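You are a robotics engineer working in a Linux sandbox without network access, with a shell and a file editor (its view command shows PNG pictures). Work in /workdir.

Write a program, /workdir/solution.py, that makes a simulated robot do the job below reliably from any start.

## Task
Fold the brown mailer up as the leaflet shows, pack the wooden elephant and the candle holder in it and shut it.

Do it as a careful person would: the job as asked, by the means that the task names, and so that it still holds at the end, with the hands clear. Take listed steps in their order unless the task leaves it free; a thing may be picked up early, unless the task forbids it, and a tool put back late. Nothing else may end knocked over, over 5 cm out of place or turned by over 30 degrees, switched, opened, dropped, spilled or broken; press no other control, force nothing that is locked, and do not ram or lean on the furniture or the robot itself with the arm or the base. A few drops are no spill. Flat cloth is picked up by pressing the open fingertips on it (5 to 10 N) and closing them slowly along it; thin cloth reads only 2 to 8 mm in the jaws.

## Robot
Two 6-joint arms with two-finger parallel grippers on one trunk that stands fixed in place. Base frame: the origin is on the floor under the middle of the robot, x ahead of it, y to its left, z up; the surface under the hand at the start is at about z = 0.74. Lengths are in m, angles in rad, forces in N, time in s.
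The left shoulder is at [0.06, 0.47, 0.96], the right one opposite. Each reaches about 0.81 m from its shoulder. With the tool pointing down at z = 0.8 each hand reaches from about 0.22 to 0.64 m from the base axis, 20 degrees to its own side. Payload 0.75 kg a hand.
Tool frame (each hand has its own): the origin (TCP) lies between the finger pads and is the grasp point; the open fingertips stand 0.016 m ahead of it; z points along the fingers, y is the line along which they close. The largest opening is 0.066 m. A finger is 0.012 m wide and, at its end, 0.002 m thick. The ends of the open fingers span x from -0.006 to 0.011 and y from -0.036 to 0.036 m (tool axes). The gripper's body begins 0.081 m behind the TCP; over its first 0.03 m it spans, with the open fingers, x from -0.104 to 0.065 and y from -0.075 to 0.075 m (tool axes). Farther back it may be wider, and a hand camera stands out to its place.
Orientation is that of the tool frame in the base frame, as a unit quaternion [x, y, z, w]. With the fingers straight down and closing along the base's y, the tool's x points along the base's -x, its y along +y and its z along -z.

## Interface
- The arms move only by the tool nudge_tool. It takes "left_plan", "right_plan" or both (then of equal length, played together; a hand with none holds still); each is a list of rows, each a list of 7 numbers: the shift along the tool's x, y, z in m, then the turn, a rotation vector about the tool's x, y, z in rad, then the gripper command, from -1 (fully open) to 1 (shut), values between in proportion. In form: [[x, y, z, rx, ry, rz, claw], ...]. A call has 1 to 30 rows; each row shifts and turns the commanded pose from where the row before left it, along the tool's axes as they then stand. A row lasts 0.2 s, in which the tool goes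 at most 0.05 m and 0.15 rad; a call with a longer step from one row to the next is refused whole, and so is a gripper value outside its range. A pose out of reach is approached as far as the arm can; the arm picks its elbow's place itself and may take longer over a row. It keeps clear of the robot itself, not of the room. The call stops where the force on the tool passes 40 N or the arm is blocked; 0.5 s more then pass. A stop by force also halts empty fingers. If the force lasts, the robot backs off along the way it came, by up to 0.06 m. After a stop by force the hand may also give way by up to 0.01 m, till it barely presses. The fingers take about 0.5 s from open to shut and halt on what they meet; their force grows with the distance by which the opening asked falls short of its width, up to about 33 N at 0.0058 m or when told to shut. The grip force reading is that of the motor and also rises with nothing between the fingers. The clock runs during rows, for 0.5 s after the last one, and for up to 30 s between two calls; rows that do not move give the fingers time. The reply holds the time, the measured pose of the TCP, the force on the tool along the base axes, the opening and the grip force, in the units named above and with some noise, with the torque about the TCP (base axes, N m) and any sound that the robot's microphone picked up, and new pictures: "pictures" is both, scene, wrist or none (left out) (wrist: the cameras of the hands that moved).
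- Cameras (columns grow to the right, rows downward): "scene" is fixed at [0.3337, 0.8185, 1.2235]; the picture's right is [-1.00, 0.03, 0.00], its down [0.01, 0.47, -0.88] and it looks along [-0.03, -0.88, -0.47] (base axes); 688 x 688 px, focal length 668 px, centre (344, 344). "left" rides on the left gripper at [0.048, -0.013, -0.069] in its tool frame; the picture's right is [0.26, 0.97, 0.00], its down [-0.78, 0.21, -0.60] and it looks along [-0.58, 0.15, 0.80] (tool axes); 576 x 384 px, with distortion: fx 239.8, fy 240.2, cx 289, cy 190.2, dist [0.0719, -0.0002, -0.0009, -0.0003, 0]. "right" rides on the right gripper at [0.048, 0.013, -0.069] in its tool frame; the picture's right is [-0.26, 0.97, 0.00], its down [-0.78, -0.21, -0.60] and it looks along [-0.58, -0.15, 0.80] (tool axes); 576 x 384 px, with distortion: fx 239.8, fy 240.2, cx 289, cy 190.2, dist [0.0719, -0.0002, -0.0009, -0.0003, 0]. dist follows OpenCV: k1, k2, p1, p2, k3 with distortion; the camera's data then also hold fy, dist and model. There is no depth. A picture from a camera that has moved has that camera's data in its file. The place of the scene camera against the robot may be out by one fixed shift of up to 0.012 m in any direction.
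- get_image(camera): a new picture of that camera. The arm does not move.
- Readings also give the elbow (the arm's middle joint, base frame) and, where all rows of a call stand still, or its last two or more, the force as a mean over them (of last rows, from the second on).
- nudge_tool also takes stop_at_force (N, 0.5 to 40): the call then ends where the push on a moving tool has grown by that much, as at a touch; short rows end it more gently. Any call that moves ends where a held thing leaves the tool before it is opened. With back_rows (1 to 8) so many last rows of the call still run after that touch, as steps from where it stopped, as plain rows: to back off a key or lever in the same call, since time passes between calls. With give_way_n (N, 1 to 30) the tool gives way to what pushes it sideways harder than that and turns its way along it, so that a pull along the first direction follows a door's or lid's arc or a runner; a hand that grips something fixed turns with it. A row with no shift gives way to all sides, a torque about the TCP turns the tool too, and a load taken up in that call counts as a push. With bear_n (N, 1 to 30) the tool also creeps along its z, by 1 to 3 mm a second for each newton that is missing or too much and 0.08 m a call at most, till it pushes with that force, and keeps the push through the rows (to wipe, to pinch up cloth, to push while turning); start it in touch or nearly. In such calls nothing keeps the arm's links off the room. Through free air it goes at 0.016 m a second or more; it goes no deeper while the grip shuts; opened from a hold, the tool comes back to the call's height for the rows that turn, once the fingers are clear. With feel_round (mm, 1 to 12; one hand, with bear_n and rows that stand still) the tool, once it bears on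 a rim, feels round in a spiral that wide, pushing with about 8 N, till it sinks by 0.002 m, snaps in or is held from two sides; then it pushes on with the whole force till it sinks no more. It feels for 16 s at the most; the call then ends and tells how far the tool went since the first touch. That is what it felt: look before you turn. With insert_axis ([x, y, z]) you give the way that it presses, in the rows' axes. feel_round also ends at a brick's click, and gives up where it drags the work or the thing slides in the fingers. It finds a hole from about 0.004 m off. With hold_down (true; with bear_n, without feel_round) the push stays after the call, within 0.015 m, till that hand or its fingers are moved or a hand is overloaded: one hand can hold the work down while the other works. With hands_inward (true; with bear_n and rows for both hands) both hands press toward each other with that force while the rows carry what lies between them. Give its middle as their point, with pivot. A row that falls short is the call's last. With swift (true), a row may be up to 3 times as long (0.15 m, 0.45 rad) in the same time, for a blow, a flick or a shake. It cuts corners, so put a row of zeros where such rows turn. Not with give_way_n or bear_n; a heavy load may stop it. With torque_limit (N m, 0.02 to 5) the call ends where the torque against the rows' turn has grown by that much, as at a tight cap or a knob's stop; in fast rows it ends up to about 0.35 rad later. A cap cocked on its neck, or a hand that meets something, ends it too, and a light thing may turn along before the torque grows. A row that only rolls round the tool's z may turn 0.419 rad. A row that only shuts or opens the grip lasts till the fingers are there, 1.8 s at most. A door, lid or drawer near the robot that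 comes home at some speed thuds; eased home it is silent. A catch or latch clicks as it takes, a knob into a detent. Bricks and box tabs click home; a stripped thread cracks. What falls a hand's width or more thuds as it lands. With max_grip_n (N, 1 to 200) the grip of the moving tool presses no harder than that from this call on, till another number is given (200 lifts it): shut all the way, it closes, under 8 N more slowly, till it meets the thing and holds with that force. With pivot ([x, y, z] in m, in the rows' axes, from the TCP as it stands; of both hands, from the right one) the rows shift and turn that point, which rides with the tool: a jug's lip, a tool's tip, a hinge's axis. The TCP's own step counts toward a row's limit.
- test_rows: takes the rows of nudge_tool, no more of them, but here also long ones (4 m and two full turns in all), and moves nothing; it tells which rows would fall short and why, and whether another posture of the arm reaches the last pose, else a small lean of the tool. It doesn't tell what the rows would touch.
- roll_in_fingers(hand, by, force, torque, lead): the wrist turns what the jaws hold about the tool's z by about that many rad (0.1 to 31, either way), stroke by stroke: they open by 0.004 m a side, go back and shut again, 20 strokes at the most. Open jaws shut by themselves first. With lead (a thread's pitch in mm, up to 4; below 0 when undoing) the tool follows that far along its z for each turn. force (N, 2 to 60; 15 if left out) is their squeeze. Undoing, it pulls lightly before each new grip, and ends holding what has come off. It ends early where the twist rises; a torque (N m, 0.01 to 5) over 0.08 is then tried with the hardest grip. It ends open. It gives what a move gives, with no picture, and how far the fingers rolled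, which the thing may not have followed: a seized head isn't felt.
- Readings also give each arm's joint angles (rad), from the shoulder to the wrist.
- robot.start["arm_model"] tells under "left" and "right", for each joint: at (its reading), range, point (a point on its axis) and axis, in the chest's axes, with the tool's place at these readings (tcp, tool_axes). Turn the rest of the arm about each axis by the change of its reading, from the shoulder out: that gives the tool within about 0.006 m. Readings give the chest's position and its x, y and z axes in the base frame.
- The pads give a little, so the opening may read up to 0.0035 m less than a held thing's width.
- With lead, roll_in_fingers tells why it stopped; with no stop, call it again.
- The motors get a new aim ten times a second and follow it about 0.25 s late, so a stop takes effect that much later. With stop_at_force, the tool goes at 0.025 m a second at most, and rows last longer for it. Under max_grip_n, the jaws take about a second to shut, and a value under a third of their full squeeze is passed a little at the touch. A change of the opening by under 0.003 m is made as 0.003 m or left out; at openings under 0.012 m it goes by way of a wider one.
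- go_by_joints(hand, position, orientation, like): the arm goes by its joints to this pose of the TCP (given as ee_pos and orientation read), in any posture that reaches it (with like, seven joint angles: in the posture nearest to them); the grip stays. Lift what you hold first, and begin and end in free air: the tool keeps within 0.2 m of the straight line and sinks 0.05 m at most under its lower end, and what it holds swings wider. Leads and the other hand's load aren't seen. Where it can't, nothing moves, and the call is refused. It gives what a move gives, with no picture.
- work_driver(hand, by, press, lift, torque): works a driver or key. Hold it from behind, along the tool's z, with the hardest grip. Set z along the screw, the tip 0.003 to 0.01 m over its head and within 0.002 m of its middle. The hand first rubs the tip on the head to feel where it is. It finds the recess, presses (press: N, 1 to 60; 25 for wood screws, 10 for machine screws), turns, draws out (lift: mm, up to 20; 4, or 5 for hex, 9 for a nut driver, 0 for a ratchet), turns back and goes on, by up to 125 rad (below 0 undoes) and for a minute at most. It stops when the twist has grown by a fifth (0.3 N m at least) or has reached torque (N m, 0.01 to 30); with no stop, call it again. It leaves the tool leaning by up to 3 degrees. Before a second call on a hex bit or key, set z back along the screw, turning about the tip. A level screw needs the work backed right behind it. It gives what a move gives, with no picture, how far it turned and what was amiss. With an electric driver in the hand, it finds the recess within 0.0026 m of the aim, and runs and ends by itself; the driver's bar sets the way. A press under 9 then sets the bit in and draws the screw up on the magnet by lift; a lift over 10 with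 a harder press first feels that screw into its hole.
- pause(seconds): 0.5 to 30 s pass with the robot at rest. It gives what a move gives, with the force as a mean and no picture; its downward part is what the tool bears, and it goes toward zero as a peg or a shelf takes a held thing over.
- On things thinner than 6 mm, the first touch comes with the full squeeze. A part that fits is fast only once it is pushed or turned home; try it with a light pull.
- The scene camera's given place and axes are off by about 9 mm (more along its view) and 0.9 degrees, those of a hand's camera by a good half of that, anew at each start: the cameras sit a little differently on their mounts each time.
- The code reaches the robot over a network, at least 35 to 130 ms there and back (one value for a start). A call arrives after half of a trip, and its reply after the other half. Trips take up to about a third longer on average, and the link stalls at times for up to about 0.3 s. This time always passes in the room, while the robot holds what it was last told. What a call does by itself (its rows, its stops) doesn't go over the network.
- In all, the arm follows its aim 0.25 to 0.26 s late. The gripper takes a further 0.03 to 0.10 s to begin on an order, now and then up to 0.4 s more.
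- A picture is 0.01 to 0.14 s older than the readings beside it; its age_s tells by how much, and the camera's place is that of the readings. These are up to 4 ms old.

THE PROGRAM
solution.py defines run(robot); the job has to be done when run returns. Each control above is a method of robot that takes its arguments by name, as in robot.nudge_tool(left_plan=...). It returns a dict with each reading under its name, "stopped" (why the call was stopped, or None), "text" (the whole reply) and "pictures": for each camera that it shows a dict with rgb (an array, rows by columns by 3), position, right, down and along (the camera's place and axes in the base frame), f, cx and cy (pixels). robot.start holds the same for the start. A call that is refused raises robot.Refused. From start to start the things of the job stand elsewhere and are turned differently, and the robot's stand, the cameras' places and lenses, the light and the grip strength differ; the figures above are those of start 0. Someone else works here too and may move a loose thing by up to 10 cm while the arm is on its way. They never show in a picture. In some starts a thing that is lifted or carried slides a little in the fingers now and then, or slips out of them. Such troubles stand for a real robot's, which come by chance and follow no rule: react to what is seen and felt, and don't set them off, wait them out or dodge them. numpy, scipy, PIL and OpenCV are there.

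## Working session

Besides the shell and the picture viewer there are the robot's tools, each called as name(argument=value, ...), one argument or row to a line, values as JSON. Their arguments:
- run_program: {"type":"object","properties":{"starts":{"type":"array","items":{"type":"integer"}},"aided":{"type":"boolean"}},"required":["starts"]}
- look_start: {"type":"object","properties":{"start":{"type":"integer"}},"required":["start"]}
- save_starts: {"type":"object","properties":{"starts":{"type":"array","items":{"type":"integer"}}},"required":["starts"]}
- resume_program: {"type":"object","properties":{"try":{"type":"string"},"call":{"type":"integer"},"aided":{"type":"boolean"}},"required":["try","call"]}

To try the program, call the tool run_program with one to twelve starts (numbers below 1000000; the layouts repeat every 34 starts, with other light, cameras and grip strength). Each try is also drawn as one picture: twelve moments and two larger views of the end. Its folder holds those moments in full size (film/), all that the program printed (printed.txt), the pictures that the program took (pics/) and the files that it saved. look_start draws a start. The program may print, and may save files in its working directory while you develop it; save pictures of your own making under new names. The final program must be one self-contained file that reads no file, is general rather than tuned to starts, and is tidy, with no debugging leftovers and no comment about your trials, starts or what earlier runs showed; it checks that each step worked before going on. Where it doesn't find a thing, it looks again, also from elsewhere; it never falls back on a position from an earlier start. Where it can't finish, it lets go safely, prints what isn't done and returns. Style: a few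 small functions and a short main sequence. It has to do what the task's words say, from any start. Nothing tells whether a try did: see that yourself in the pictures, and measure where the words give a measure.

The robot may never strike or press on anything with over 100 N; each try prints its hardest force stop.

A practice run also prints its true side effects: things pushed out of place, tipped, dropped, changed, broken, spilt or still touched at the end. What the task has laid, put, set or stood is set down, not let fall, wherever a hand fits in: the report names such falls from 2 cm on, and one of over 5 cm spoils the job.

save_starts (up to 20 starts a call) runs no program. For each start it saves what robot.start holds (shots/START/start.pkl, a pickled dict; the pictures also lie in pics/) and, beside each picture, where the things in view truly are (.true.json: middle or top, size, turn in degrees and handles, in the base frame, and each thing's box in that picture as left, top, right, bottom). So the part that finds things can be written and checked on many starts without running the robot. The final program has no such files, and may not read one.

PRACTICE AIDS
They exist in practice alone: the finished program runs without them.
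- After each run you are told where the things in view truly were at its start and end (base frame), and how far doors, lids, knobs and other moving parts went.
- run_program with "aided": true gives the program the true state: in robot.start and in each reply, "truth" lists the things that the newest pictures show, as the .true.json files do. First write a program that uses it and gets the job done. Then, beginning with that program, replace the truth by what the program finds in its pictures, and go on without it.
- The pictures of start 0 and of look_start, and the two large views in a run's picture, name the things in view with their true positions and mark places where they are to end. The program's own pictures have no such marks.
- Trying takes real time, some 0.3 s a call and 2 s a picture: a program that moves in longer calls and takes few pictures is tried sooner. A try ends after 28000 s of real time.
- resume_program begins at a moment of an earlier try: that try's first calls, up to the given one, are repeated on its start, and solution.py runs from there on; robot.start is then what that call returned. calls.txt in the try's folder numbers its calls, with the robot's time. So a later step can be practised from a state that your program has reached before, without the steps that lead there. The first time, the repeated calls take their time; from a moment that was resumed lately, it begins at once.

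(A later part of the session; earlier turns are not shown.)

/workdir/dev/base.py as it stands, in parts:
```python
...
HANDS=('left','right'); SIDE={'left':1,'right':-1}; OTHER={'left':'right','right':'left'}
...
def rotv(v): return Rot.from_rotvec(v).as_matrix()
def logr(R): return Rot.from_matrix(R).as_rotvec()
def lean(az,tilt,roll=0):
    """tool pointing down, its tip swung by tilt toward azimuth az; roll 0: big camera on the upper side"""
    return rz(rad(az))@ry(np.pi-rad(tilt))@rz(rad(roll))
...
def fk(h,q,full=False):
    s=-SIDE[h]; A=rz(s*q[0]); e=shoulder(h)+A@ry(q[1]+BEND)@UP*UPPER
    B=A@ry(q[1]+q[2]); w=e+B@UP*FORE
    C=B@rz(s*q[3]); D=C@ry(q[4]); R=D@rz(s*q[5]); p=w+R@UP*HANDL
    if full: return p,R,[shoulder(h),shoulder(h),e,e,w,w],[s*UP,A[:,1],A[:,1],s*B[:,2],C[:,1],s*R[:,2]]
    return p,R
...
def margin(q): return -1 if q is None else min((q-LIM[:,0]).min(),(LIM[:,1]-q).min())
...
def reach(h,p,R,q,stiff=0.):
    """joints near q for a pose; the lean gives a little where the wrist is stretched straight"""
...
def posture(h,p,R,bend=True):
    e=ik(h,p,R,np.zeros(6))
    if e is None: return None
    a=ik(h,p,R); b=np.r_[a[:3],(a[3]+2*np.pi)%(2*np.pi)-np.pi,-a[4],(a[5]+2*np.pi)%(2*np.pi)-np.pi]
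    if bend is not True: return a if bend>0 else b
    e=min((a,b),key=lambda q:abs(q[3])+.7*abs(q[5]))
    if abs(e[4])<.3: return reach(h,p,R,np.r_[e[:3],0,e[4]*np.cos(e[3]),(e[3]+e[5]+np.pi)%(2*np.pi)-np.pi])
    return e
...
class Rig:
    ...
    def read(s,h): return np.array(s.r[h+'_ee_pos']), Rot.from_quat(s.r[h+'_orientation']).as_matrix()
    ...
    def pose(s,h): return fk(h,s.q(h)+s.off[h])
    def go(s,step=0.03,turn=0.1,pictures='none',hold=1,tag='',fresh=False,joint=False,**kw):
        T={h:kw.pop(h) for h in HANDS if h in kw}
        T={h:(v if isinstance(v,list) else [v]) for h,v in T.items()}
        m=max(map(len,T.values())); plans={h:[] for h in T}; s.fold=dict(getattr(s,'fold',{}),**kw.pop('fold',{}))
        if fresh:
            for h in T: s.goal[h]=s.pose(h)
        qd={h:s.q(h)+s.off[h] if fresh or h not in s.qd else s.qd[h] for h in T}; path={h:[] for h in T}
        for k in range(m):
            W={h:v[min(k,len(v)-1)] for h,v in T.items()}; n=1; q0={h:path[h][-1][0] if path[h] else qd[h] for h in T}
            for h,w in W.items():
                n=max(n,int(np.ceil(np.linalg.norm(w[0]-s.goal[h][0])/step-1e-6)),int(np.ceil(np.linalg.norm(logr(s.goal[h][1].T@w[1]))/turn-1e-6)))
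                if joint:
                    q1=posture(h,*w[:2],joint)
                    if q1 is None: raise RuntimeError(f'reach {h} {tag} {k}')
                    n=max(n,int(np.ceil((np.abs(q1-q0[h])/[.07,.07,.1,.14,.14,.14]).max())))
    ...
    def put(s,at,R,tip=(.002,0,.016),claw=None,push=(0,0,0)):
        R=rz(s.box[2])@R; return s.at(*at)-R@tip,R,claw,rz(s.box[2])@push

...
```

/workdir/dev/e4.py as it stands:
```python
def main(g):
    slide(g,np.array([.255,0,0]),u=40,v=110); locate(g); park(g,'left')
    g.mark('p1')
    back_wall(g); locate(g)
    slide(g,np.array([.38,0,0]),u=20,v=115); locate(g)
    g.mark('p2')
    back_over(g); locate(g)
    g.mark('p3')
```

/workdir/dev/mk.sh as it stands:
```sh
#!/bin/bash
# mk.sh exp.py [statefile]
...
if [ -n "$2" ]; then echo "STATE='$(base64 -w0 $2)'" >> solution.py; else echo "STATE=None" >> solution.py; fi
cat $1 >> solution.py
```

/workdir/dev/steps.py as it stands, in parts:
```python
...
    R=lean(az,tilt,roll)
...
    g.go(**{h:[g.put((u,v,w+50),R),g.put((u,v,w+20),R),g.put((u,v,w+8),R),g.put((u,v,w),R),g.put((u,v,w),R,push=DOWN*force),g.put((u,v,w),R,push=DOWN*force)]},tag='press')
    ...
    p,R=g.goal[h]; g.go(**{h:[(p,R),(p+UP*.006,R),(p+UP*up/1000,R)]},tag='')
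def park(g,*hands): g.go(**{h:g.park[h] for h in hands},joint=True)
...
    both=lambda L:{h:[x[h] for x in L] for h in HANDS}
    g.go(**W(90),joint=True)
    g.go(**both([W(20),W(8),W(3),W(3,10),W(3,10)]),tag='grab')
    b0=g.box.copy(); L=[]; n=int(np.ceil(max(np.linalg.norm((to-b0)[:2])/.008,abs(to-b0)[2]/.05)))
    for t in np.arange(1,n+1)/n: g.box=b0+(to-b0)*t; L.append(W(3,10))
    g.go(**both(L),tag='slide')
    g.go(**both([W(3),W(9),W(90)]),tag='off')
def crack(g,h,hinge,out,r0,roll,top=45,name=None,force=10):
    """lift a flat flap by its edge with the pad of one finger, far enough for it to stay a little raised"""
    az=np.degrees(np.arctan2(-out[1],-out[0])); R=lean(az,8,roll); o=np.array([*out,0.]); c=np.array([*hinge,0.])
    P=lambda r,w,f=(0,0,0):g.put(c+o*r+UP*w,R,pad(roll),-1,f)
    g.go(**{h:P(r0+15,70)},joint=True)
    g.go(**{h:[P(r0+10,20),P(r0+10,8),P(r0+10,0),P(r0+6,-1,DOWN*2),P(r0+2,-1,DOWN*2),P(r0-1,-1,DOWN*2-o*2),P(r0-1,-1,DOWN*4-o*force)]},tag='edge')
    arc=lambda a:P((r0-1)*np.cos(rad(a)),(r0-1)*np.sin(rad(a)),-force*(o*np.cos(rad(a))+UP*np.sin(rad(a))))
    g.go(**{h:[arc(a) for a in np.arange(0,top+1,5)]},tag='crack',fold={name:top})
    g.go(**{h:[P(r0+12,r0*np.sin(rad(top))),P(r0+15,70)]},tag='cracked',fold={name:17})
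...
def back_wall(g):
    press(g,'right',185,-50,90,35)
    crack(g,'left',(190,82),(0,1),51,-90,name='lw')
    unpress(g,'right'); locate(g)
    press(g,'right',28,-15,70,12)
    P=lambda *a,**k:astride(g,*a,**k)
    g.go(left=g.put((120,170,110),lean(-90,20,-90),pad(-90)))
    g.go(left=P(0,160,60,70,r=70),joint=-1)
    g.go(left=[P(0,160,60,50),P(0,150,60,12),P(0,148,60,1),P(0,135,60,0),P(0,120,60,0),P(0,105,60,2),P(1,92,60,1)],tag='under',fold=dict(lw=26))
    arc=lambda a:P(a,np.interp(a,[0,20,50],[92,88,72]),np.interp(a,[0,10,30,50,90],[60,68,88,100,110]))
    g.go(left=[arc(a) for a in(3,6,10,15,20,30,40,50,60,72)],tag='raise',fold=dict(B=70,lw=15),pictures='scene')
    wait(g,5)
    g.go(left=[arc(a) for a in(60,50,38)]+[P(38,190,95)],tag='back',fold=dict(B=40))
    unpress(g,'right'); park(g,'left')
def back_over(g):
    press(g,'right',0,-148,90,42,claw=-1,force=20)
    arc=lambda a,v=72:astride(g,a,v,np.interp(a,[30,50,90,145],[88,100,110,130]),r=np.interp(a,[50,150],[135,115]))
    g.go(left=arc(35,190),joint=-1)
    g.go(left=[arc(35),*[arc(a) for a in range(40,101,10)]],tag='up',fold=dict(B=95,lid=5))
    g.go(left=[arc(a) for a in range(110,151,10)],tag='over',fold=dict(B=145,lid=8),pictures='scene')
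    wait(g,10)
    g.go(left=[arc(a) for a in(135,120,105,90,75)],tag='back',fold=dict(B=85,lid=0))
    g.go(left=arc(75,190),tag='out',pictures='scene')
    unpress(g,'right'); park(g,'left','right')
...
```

```bash
cd /workdir; python - <<'E'
s=open('/workdir/dev/base.py').read()
a=s.index("    def go(s,");b=s.index("        for h in T:\n            for q,c,f in path[h]:")
s=s[:a]+'''    def go(s,step=0.03,turn=0.1,pictures='none',hold=1,tag='',joint=False,**kw):
        T={h:kw.pop(h) for h in HANDS if h in kw}
        T={h:(v if isinstance(v,list) else [v]) for h,v in T.items()}
        m=max(map(len,T.values())); plans={h:[] for h in T}; s.fold=dict(getattr(s,'fold',{}),**kw.pop('fold',{}))
        qd={h:s.qd.get(h,s.q(h)+s.off[h]) for h in T}; path={h:[] for h in T}
        for k in range(m):
            W={h:list(v[min(k,len(v)-1)]) for h,v in T.items()}; n=1; q0={h:path[h][-1][0] if path[h] else qd[h] for h in T}; Q={}
            for h,w in W.items():
                w+=[None,(0,0,0)][len(w)-2:]
                if w[1] is None: Q[h]=w[0]; w[:2]=fk(h,w[0])
                elif joint:
                    Q[h]=posture(h,*w[:2],joint)
                    if Q[h] is None: raise RuntimeError(f'reach {h} {tag} {k}')
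                n=max(n,int(np.ceil(np.linalg.norm(w[0]-s.goal[h][0])/step-1e-6)),int(np.ceil(np.linalg.norm(logr(s.goal[h][1].T@w[1]))/turn-1e-6)))
                if h in Q:
                    P=[fk(h,q0[h]+(Q[h]-q0[h])*t) for t in np.linspace(0,1,11)]
                    n=max(n,int(np.ceil(10*max(max(np.linalg.norm(b[0]-a[0])/.04,np.linalg.norm(logr(a[1].T@b[1]))/.13) for a,b in zip(P,P[1:])))),int(np.ceil(np.abs(Q[h]-q0[h]).max()/.16)))
            for h,w in W.items():
                p0,R0=s.goal[h]; rv=logr(R0.T@w[1]); c0=s.claw[h]; c1=c0 if w[2] is None else w[2]; f0=s.push[h]; f1=np.array(w[3],float); q=q0[h]
                for i in range(1,n+1):
                    q=q0[h]+(Q[h]-q0[h])*i/n if h in Q else reach(h,p0+(w[0]-p0)*i/n,R0@rotv(rv*i/n),q)
                    if q is None or margin(q-s.off[h])<0.02: raise RuntimeError(f'reach {h} {tag} {k} {i} {q}')
                    path[h].append((q,c0+(c1-c0)*i/n,f0+(f1-f0)*i/n))
                s.goal[h]=(np.array(w[0],float),w[1]); s.claw[h]=c1; s.push[h]=f1
'''+s[b:]
open('/workdir/dev/base.py','w').write(s)
s=open('/workdir/dev/steps.py').read()
s=s.replace("def park(g,*hands): g.go(**{h:g.park[h] for h in hands},joint=True)","""FOLDED=np.array([.55,-.3,1.95])
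def park(g,*hands): g.go(**{h:[(np.r_[FOLDED,g.qd[h][3:]],None)] for h in hands})
def travel(g,bend=True,**ways):
    L={}
    for h,w in ways.items():
        q=posture(h,*w[:2],bend)
        if q is None: raise RuntimeError('reach travel')
        L[h]=[(np.r_[FOLDED,g.qd[h][3:]],None),(np.r_[FOLDED,q[3:]],None,w[2]),(q,None)]
    g.go(**L)""")
s=s.replace("g.go(**{h:g.put((u,v,w+85),R,claw=claw)},joint=True,tag='')","travel(g,**{h:g.put((u,v,w+85),R,claw=claw)})")
s=s.replace("g.go(**W(90),joint=True)","travel(g,**W(90))").replace("g.go(**{h:P(r0+15,70)},joint=True)","travel(g,**{h:P(r0+15,70)})")
s=s.replace("""    g.go(left=g.put((120,170,110),lean(-90,20,-90),pad(-90)))
    g.go(left=P(0,160,60,70,r=70),joint=-1)""","    travel(g,-1,left=P(0,160,60,80))").replace("g.go(left=arc(35,190),joint=-1)","travel(g,-1,left=arc(35,210))")
s=s.replace("P(38,190,95)","P(38,210,95)").replace("arc(75,190)","arc(75,210)").replace("press(g,'right',28,-15,70,12)","press(g,'right',20,-25,70,12)")
open('/workdir/dev/steps.py','w').write(s)
E
dev/mk.sh dev/e4.py runs/006_start5/state_cal.pkl; python dev/dry.py
```

```text
Traceback (most recent call last):
  File "/workdir/dev/dry.py", line 21, in <module>
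    try: main(g)
         ~~~~^^^
  File "solution.py", line 327, in main
    slide(g,np.array([.255,0,0]),u=40,v=110); locate(g); park(g,'left')
    ~~~~~^^^^^^^^^^^^^^^^^^^^^^^^^^^^^^^^^^^
  File "solution.py", line 283, in slide
    travel(g,**W(90))
    ~~~~~~^^^^^^^^^^^
  File "solution.py", line 278, in travel
    L[h]=[(np.r_[FOLDED,g.qd[h][3:]],None),(np.r_[FOLDED,q[3:]],None,w[2]),(q,None)]
                        ~~~~^^^
KeyError: 'left'
```

```bash
cd /workdir; ls; ls dev; wc -l dev/*.py; cat dev/base.py
```

```text
dev
pics
runs
shots
solution.py
start0
tab.py
base.py
cal.pkl
calib.py
check.py
core.py
dry.py
e1.py
e2.py
e3.py
e4.py
errfit.py
geo.py
kp.py
last.sh
lib0.py
mk.sh
model.py
mont.py
o.sh
steps.py
templ.py
vis0.py
  166 dev/base.py
   73 dev/calib.py
   62 dev/check.py
   90 dev/core.py
   24 dev/dry.py
   12 dev/e1.py
   18 dev/e2.py
    7 dev/e3.py
    8 dev/e4.py
   31 dev/errfit.py
   30 dev/geo.py
   14 dev/kp.py
   34 dev/lib0.py
   21 dev/model.py
   11 dev/mont.py
   64 dev/steps.py
   35 dev/templ.py
   83 dev/vis0.py
  783 total
import numpy as np, cv2, pickle, time
from scipy.spatial.transform import Rotation as Rot
from scipy.ndimage import map_coordinates
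from scipy.optimize import least_squares
np.set_printoptions(precision=4, suppress=True, linewidth=200)
HANDS=('left','right'); SIDE={'left':1,'right':-1}; OTHER={'left':'right','right':'left'}
TABLE=0.74
UP=np.array([0,0,1.])
rad=np.radians
def unit(v):
    v=np.asarray(v,float); return v/np.linalg.norm(v)
def frame(z,y):
    z=unit(z); y=np.asarray(y,float); y=unit(y-z*(y@z)); return np.column_stack([np.cross(y,z),y,z])
def rx(a): c,s=np.cos(a),np.sin(a); return np.array([[1,0,0],[0,c,-s],[0,s,c]])
def ry(a): c,s=np.cos(a),np.sin(a); return np.array([[c,0,s],[0,1,0],[-s,0,c]])
def rz(a): c,s=np.cos(a),np.sin(a); return np.array([[c,-s,0],[s,c,0],[0,0,1]])
def rotv(v): return Rot.from_rotvec(v).as_matrix()
def logr(R): return Rot.from_matrix(R).as_rotvec()
def lean(az,tilt,roll=0):
    """tool pointing down, its tip swung by tilt toward azimuth az; roll 0: big camera on the upper side"""
    return rz(rad(az))@ry(np.pi-rad(tilt))@rz(rad(roll))
UPPER,BEND,FORE,HANDL=0.30585,0.1960,0.3,0.2
LIM=np.array([[-3.054,3.054],[-1.815,1.221],[0.035,3.106],[-3.054,3.054],[-1.832,2.199],[-3.054,3.054]])
GAIN=np.array([100,265,265,40,70,25.])
def shoulder(h): return np.array([0.06,0.47*SIDE[h],0.96])
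def fk(h,q,full=False):
    s=-SIDE[h]; A=rz(s*q[0]); e=shoulder(h)+A@ry(q[1]+BEND)@UP*UPPER
    B=A@ry(q[1]+q[2]); w=e+B@UP*FORE
    C=B@rz(s*q[3]); D=C@ry(q[4]); R=D@rz(s*q[5]); p=w+R@UP*HANDL
    if full: return p,R,[shoulder(h),shoulder(h),e,e,w,w],[s*UP,A[:,1],A[:,1],s*B[:,2],C[:,1],s*R[:,2]]
    return p,R
def ik(h,p,R,near=None):
    s=-SIDE[h]; w=p-R[:,2]*HANDL-shoulder(h); d=np.linalg.norm(w)
    c=(d*d-UPPER**2-FORE**2)/(2*UPPER*FORE)
    if abs(c)>1: return None
    k=np.arccos(c); head=np.arctan2(w[1],w[0])
    q2=np.arctan2(np.hypot(w[0],w[1]),w[2])-np.arctan2(FORE*np.sin(k),UPPER+FORE*np.cos(k))-BEND; q3=k+BEND
    M=(rz(head)@ry(q2+q3)).T@R
    q5=np.arccos(np.clip(M[2,2],-1,1)); a=np.arctan2(M[1,2],M[0,2]); b=np.arctan2(M[2,1],-M[2,0])
    wrap=lambda x:(x+np.pi)%(2*np.pi)-np.pi
    Q=[np.array([s*head,q2,q3,s*a,q5,s*b]),np.array([s*head,q2,q3,wrap(s*a+np.pi),-q5,wrap(s*b+np.pi)])]
    if near is None: return Q[0]
    return min(Q,key=lambda q:np.abs(q-near).sum())
def margin(q): return -1 if q is None else min((q-LIM[:,0]).min(),(LIM[:,1]-q).min())
def jac(h,q):
    p,R,pts,ax=fk(h,q,True);return np.array([np.r_[np.cross(a,p-c),a] for a,c in zip(ax,pts)]).T
def reach(h,p,R,q,stiff=0.):
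    """joints near q for a pose; the lean gives a little where the wrist is stretched straight"""
    e=ik(h,p,R,q)
    if e is None: return None
    if abs(e[4])>.3 and abs(e[3]-q[3])<.6: return e
    q0=q; q=np.r_[e[:3],q[3],q[4],q[5]]; W=np.array([50,50,50,1,1,1.])
    for _ in range(25):
        P,Q=fk(h,q); J=jac(h,q)*W[:,None]; r=np.r_[p-P,logr(R@Q.T)]*W; A=J.T@J+np.eye(6)*1e-3; b=J.T@r
        k=max(0,.3-abs(q[4]))**2; A[3,3]+=k; b[3]+=k*(q0[3]-q[3]); d=np.linalg.solve(A,b); q=q+d*min(1,.4/np.abs(d).max())
        if np.abs(d).max()<1e-5: break
    return q
def posture(h,p,R,bend=True):
    e=ik(h,p,R,np.zeros(6))
    if e is None: return None
    a=ik(h,p,R); b=np.r_[a[:3],(a[3]+2*np.pi)%(2*np.pi)-np.pi,-a[4],(a[5]+2*np.pi)%(2*np.pi)-np.pi]
    if bend is not True: return a if bend>0 else b
    e=min((a,b),key=lambda q:abs(q[3])+.7*abs(q[5]))
    if abs(e[4])<.3: return reach(h,p,R,np.r_[e[:3],0,e[4]*np.cos(e[3]),(e[3]+e[5]+np.pi)%(2*np.pi)-np.pi])
    return e
def load(q):
    fore=3.7*np.sin(q[1]+q[2]); return 5.2*np.sin(q[1]+BEND)+fore,fore
def deadband(q):
    """command minus position of each joint while it runs down / up"""
    g2,g3=load(q)
    return np.array([-1,-3.8*g2,-4,-3,-1,-5])/1000, np.array([1,1.0*g2,10,3,-5,5])/1000*[1,1,1,1,0,1]
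def truth(r): return {t['name'].replace('brown mailer ',''):t for t in r.get('truth',[])}
SHORT={'front wall':'F','back wall':'B','left front ear':'lfe','right front ear':'rfe','left back ear':'lbe','right back ear':'rbe','left outer wall':'lo','left wall top':'lt','left inner wall':'li','right outer wall':'ro','right wall top':'rt','right inner wall':'ri','lid':'lid','left lid wing':'lw','right lid wing':'rw','tuck flap':'tk'}
def tline(r):
    T=truth(r); m=T.get('brown mailer')
    return (f"{m['centre']} {m['yaw']+90:.0f} tilt {m['tilt']} " if m else '')+' '.join(f"{v}={T[k]['now']:.0f}" for k,v in SHORT.items() if k in T and abs(T[k]['now'])>0.4)+' ?'+','.join(v for k,v in SHORT.items() if k not in T)
OUT=open('out.txt','w') if 'NOOUT' not in globals() else None
def say(*a): print(*a,file=OUT,flush=True)
class Rig:
    def __init__(s,robot):
        s.robot=robot; s.r=robot.start; s.log=[]; s.n=0; s.qd={}
        s.off={h:np.zeros(6) for h in HANDS}; s.mount={h:np.zeros(6) for h in HANDS}
        s.qc={h:s.q(h) for h in HANDS}; s.cmd={h:s.read(h) for h in HANDS}; s.goal=dict(s.cmd); s.claw={h:-1. for h in HANDS}; s.push={h:np.zeros(3) for h in HANDS}
    def read(s,h): return np.array(s.r[h+'_ee_pos']), Rot.from_quat(s.r[h+'_orientation']).as_matrix()
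    def q(s,h): return reach(h,*s.read(h),np.delete(s.r[h+'_joint angles'],2))
    def pose(s,h): return fk(h,s.q(h)+s.off[h])
    def go(s,step=0.03,turn=0.1,pictures='none',hold=1,tag='',joint=False,**kw):
        T={h:kw.pop(h) for h in HANDS if h in kw}
        T={h:(v if isinstance(v,list) else [v]) for h,v in T.items()}
        m=max(map(len,T.values())); plans={h:[] for h in T}; s.fold=dict(getattr(s,'fold',{}),**kw.pop('fold',{}))
        qd={h:s.qd.get(h,s.q(h)+s.off[h]) for h in T}; path={h:[] for h in T}
        for k in range(m):
            W={h:list(v[min(k,len(v)-1)]) for h,v in T.items()}; n=1; q0={h:path[h][-1][0] if path[h] else qd[h] for h in T}; Q={}
            for h,w in W.items():
                w+=[None,(0,0,0)][len(w)-2:]
                if w[1] is None: Q[h]=w[0]; w[:2]=fk(h,w[0])
                elif joint:
                    Q[h]=posture(h,*w[:2],joint)
                    if Q[h] is None: raise RuntimeError(f'reach {h} {tag} {k}')
                n=max(n,int(np.ceil(np.linalg.norm(w[0]-s.goal[h][0])/step-1e-6)),int(np.ceil(np.linalg.norm(logr(s.goal[h][1].T@w[1]))/turn-1e-6)))
                if h in Q:
                    P=[fk(h,q0[h]+(Q[h]-q0[h])*t) for t in np.linspace(0,1,11)]
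                    n=max(n,int(np.ceil(10*max(max(np.linalg.norm(b[0]-a[0])/.04,np.linalg.norm(logr(a[1].T@b[1]))/.13) for a,b in zip(P,P[1:])))),int(np.ceil(np.abs(Q[h]-q0[h]).max()/.16)))
            for h,w in W.items():
                p0,R0=s.goal[h]; rv=logr(R0.T@w[1]); c0=s.claw[h]; c1=c0 if w[2] is None else w[2]; f0=s.push[h]; f1=np.array(w[3],float); q=q0[h]
                for i in range(1,n+1):
                    q=q0[h]+(Q[h]-q0[h])*i/n if h in Q else reach(h,p0+(w[0]-p0)*i/n,R0@rotv(rv*i/n),q)
                    if q is None or margin(q-s.off[h])<0.02: raise RuntimeError(f'reach {h} {tag} {k} {i} {q}')
                    path[h].append((q,c0+(c1-c0)*i/n,f0+(f1-f0)*i/n))
                s.goal[h]=(np.array(w[0],float),w[1]); s.claw[h]=c1; s.push[h]=f1
        for h in T:
            for q,c,f in path[h]:
                dq=q-qd[h]; lo,hi=deadband(q); o=s.qc[h]-qd[h]+s.off[h]
                o=o+np.clip(np.where(dq>0,hi,lo)-o,-8*abs(dq),8*abs(dq))
                qd[h]=q; s.qc[h]=q-s.off[h]+o; p,R=fk(h,s.qc[h]+jac(h,q)[:3].T@f/GAIN); pc,Rc=s.cmd[h]
                d=Rc.T@(p-pc); r=logr(Rc.T@R); f=min(1,.0495/(np.linalg.norm(d)+1e-9),.149/(np.linalg.norm(r)+1e-9)); d*=f; r*=f
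                plans[h].append([*map(float,d),*map(float,r),float(np.clip(c,-1,1))]); s.cmd[h]=(pc+Rc@d,Rc@rotv(r))
            plans[h]+=[[0,0,0,0,0,0,float(s.claw[h])]]*hold
        s.path={h:[x[:2] for x in v] for h,v in path.items()}; s.qd.update(qd)
        n=len(plans[h]); t0=s.r['time']
        for i in range(0,n,30):
            s.r=s.robot.nudge_tool(**{h+'_plan':v[i:i+30] for h,v in plans.items()},pictures=pictures if i+30>=n else 'none',**kw); s.n+=1
            if s.r['stopped'] or 'out of reach' in s.r['text']:
                s.report(tag,T)
                for h in T: s.sync(h)
                if 'stop_at_force' in kw and 'out of reach' not in s.r['text']: return s.r
                s.stops=getattr(s,'stops',0)+1
                if s.stops>3 or 'out of reach' in s.r['text']: raise RuntimeError('stopped')
                return s.r
        s.report(tag,T)
        return s.r
    def sync(s,h): s.cmd[h]=s.read(h); s.qc[h]=s.q(h); s.qd[h]=s.q(h)+s.off[h]; s.goal[h]=s.pose(h); s.push[h]=np.zeros(3)
    def report(s,tag,hands):
        o=f"#{s.n} {tag}"
        for h in hands:
            p,R=s.goal[h]; q,Q=s.pose(h)
            o+=f" |{h[0]} e{((q-p)*1000).round().astype(int)} r{np.degrees(np.linalg.norm(logr(Q@R.T))):.0f}{' Q4!%.1f'%(s.q(h)[3]-s.qc[h][3]) if abs(s.q(h)[3]-s.qc[h][3])>.1 else ''} F{np.round(s.r[h+'_wrist_force']).astype(int)} w{s.r[h+'_grip_width']*1000:.0f}"
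        extra=[l for l in s.r['text'].split('\n') if not l.startswith(('time','left_','right_','chest','left joints','right joints'))]
        if tag or s.r['stopped'] or extra: say(o,(s.r['stopped'] or '')[:90],*[x[:150] for x in extra if not x.startswith('stop')],'||',tline(s.r))
        s.log.append(dict(s.r,n=s.n,tag=tag,qc=dict(s.qc),goal=dict(s.goal),cmd=dict(s.cmd),pictures={k:{a:b for a,b in v.items() if a!='rgb'} for k,v in s.r.get('pictures',{}).items()}))
    def mark(s,name):
        d={k:v for k,v in s.__dict__.items() if k not in('robot','r','log','path')}
        pickle.dump(d,open(f'state_{name}.pkl','wb')); say('MARK',name,'call',s.n)
    def restore(s,blob):
        import base64; s.__dict__.update(pickle.loads(base64.b64decode(blob)))
    def save(s): pickle.dump(s.log,open('log.pkl','wb'))
    def at(s,u,v,w): return np.array([s.box[0],s.box[1],TABLE])+rz(s.box[2])@[u/1000,v/1000,w/1000]
    def tool(s,u,v,w,az,tilt,roll=0,tip=(0,0,.016),claw=None): return s.put((u,v,w),lean(az,tilt,roll),tip,claw)
    def put(s,at,R,tip=(.002,0,.016),claw=None,push=(0,0,0)):
        R=rz(s.box[2])@R; return s.at(*at)-R@tip,R,claw,rz(s.box[2])@push

def run(robot):
    g=Rig(robot)
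    try:
        if STATE: g.restore(STATE)
        main(g)
    except Exception as e:
        import traceback; say(traceback.format_exc()[-400:])
    g.save()
def wait(g,t,tag=None): g.r=g.robot.pause(seconds=t);g.n+=1;g.report(tag or f'wait {t}',[])
def ang(g,k):
    T=truth(g.r); n=[a for a,b in SHORT.items() if b==k][0]; return T[n]['now'] if n in T else np.nan
def err(g,h): return (rz(-g.box[2])@(g.pose(h)[0]-g.goal[h][0])*1000)
def relocate(g,shift=(.0074,.0002,-.002)):
    m=truth(g.r).get('brown mailer')
    if m: g.box=np.array([*m['centre'][:2],rad(m['yaw']+90)])+shift
```

```bash
cd /workdir; cat dev/steps.py; cat dev/e4.py; cat dev/model.py; cat dev/mk.sh dev/o.sh dev/last.sh
```

```text
DOWN=np.array([0,0,-1.])
def pad(roll,gap=.066): return np.array([.002,-np.sign(roll)*gap/2,.016])
def shift(way,d): return (way[0]+np.array(d)/1000,*way[1:3])
def flip(s,at,az,tilt,roll=0): return (at[0],s*at[1],at[2]),lean(s*az,tilt,s*roll)
def press(g,h,u,v,az,tilt,roll=0,force=15,w=3,claw=1):
    R=lean(az,tilt,roll)
    travel(g,**{h:g.put((u,v,w+85),R,claw=claw)})
    g.go(**{h:[g.put((u,v,w+50),R),g.put((u,v,w+20),R),g.put((u,v,w+8),R),g.put((u,v,w),R),g.put((u,v,w),R,push=DOWN*force),g.put((u,v,w),R,push=DOWN*force)]},tag='press')
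def unpress(g,h,up=85):
    p,R=g.goal[h]; g.go(**{h:[(p,R),(p+UP*.006,R),(p+UP*up/1000,R)]},tag='')
FOLDED=np.array([.55,-.3,1.95])
def park(g,*hands): g.go(**{h:[(np.r_[FOLDED,g.qd[h][3:]],None)] for h in hands})
def travel(g,bend=True,**ways):
    L={}
    for h,w in ways.items():
        q=posture(h,*w[:2],bend)
        if q is None: raise RuntimeError('reach travel')
        L[h]=[(np.r_[FOLDED,g.qd[h][3:]],None),(np.r_[FOLDED,q[3:]],None,w[2]),(q,None)]
    g.go(**L)
def slide(g,to,u=30,v=75,tilt=12):
    W=lambda w,f=0:{h:g.put((u,v*SIDE[h],w),lean(-SIDE[h]*90,tilt),claw=1,push=DOWN*f) for h in HANDS}
    both=lambda L:{h:[x[h] for x in L] for h in HANDS}
    travel(g,**W(90))
    g.go(**both([W(20),W(8),W(3),W(3,10),W(3,10)]),tag='grab')
    b0=g.box.copy(); L=[]; n=int(np.ceil(max(np.linalg.norm((to-b0)[:2])/.008,abs(to-b0)[2]/.05)))
    for t in np.arange(1,n+1)/n: g.box=b0+(to-b0)*t; L.append(W(3,10))
    g.go(**both(L),tag='slide')
    g.go(**both([W(3),W(9),W(90)]),tag='off')
def crack(g,h,hinge,out,r0,roll,top=45,name=None,force=10):
    """lift a flat flap by its edge with the pad of one finger, far enough for it to stay a little raised"""
    az=np.degrees(np.arctan2(-out[1],-out[0])); R=lean(az,8,roll); o=np.array([*out,0.]); c=np.array([*hinge,0.])
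    P=lambda r,w,f=(0,0,0):g.put(c+o*r+UP*w,R,pad(roll),-1,f)
    travel(g,**{h:P(r0+15,70)})
    g.go(**{h:[P(r0+10,20),P(r0+10,8),P(r0+10,0),P(r0+6,-1,DOWN*2),P(r0+2,-1,DOWN*2),P(r0-1,-1,DOWN*2-o*2),P(r0-1,-1,DOWN*4-o*force)]},tag='edge')
    arc=lambda a:P((r0-1)*np.cos(rad(a)),(r0-1)*np.sin(rad(a)),-force*(o*np.cos(rad(a))+UP*np.sin(rad(a))))
    g.go(**{h:[arc(a) for a in np.arange(0,top+1,5)]},tag='crack',fold={name:top})
    g.go(**{h:[P(r0+12,r0*np.sin(rad(top))),P(r0+15,70)]},tag='cracked',fold={name:17})
def astride(g,a,v,tilt,n=0,r=121):
    Q=ry(-rad(a)); return g.put([59,0,0]+Q@[r,v,n],Q@lean(-90,tilt,-90),pad(-90),-1)
def back_wall(g):
    press(g,'right',185,-50,90,35)
    crack(g,'left',(190,82),(0,1),51,-90,name='lw')
    unpress(g,'right'); locate(g)
    press(g,'right',20,-25,70,12)
    P=lambda *a,**k:astride(g,*a,**k)
    travel(g,-1,left=P(0,160,60,80))
    g.go(left=[P(0,160,60,50),P(0,150,60,12),P(0,148,60,1),P(0,135,60,0),P(0,120,60,0),P(0,105,60,2),P(1,92,60,1)],tag='under',fold=dict(lw=26))
    arc=lambda a:P(a,np.interp(a,[0,20,50],[92,88,72]),np.interp(a,[0,10,30,50,90],[60,68,88,100,110]))
    g.go(left=[arc(a) for a in(3,6,10,15,20,30,40,50,60,72)],tag='raise',fold=dict(B=70,lw=15),pictures='scene')
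    wait(g,5)
    g.go(left=[arc(a) for a in(60,50,38)]+[P(38,210,95)],tag='back',fold=dict(B=40))
    unpress(g,'right'); park(g,'left')
def back_over(g):
    press(g,'right',0,-148,90,42,claw=-1,force=20)
    arc=lambda a,v=72:astride(g,a,v,np.interp(a,[30,50,90,145],[88,100,110,130]),r=np.interp(a,[50,150],[135,115]))
    travel(g,-1,left=arc(35,210))
    g.go(left=[arc(35),*[arc(a) for a in range(40,101,10)]],tag='up',fold=dict(B=95,lid=5))
    g.go(left=[arc(a) for a in range(110,151,10)],tag='over',fold=dict(B=145,lid=8),pictures='scene')
    wait(g,10)
    g.go(left=[arc(a) for a in(135,120,105,90,75)],tag='back',fold=dict(B=85,lid=0))
    g.go(left=arc(75,210),tag='out',pictures='scene')
    unpress(g,'right'); park(g,'left','right')
def locate(g):
    if not getattr(g,'dry',0): relocate(g)
def main(g):
    slide(g,np.array([.255,0,0]),u=40,v=110); locate(g); park(g,'left')
    g.mark('p1')
    back_wall(g); locate(g)
    slide(g,np.array([.38,0,0]),u=20,v=115); locate(g)
    g.mark('p2')
    back_over(g); locate(g)
    g.mark('p3')
def mirrored(half): return half+[(u,-v) for u,v in half[::-1]]
PANELS={'base':(None,None,None,mirrored([(-59,93.3),(59,93.3)])),
 'F':('base',(-59,0),(-1,0),mirrored([(-111,0),(-113,7),(-120,11),(-120,90),(-59,90)])),
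 'B':('base',(59,0),(1,0),mirrored([(59,90),(120,90)])),
 'lid':('B',(120,0),(1,0),mirrored([(120,82),(234.6,82)])),
 'tk':('lid',(234.6,0),(1,0),mirrored([(234.6,77),(266,77),(281.5,72.5),(288,62),(290,52)]))}
for k,s in(('l',1),('r',-1)):
    flip=lambda P,a=1:[(a*u,s*v) for u,v in P][::a*s]
    ear=[(62,90),(62,144),(101,144),(116,120),(118.5,90)]
    PANELS.update({k+'fe':('F',(0,90*s),(0,s),flip(ear,-1)),k+'be':('B',(0,90*s),(0,s),flip(ear)),
      k+'o':('base',(0,93.3*s),(0,s),flip([(-60,93.3),(-60,154.3),(60,154.3),(60,93.3)])),
      k+'t':(k+'o',(0,154.3*s),(0,s),flip([(-58,154.3),(-58,161.1),(58,161.1),(58,154.3)])),
      k+'i':(k+'t',(0,161.1*s),(0,s),flip([(-57,161.1),(-53,220.5),(53,220.5),(57,161.1)])),
      k+'w':('lid',(0,82*s),(0,s),flip([(122.5,82),(122.5,86),(128.5,100),(141,114),(156,126),(170,133),(210,133),(228,82)]))})
def placed(fold):
    """for each panel, turn and shift (mm) from the flat blank's mid-plane to its place in the box frame"""
    T={}
    for k,(parent,at,out,_) in PANELS.items():
        if parent is None: T[k]=(np.eye(3),np.array([0,0,1.5])); continue
        R,t=T[parent]; c=np.array([*at,0.]); Q=rotv(np.array([out[1],-out[0],0])*rad(fold.get(k,0))); T[k]=(R@Q,t+R@(c-Q@c))
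    return T
#!/bin/bash
# mk.sh exp.py [statefile]
cd /workdir; cat dev/base.py dev/calib.py dev/model.py dev/steps.py > solution.py
if [ -n "$2" ]; then echo "STATE='$(base64 -w0 $2)'" >> solution.py; else echo "STATE=None" >> solution.py; fi
cat $1 >> solution.py
#!/bin/bash
cd /workdir; cat $(dev/last.sh)/out.txt | sed 's/ ?[a-zA-Z,]*$//; s/ tilt 0//'
ls -d /workdir/runs/* | tail -1
```

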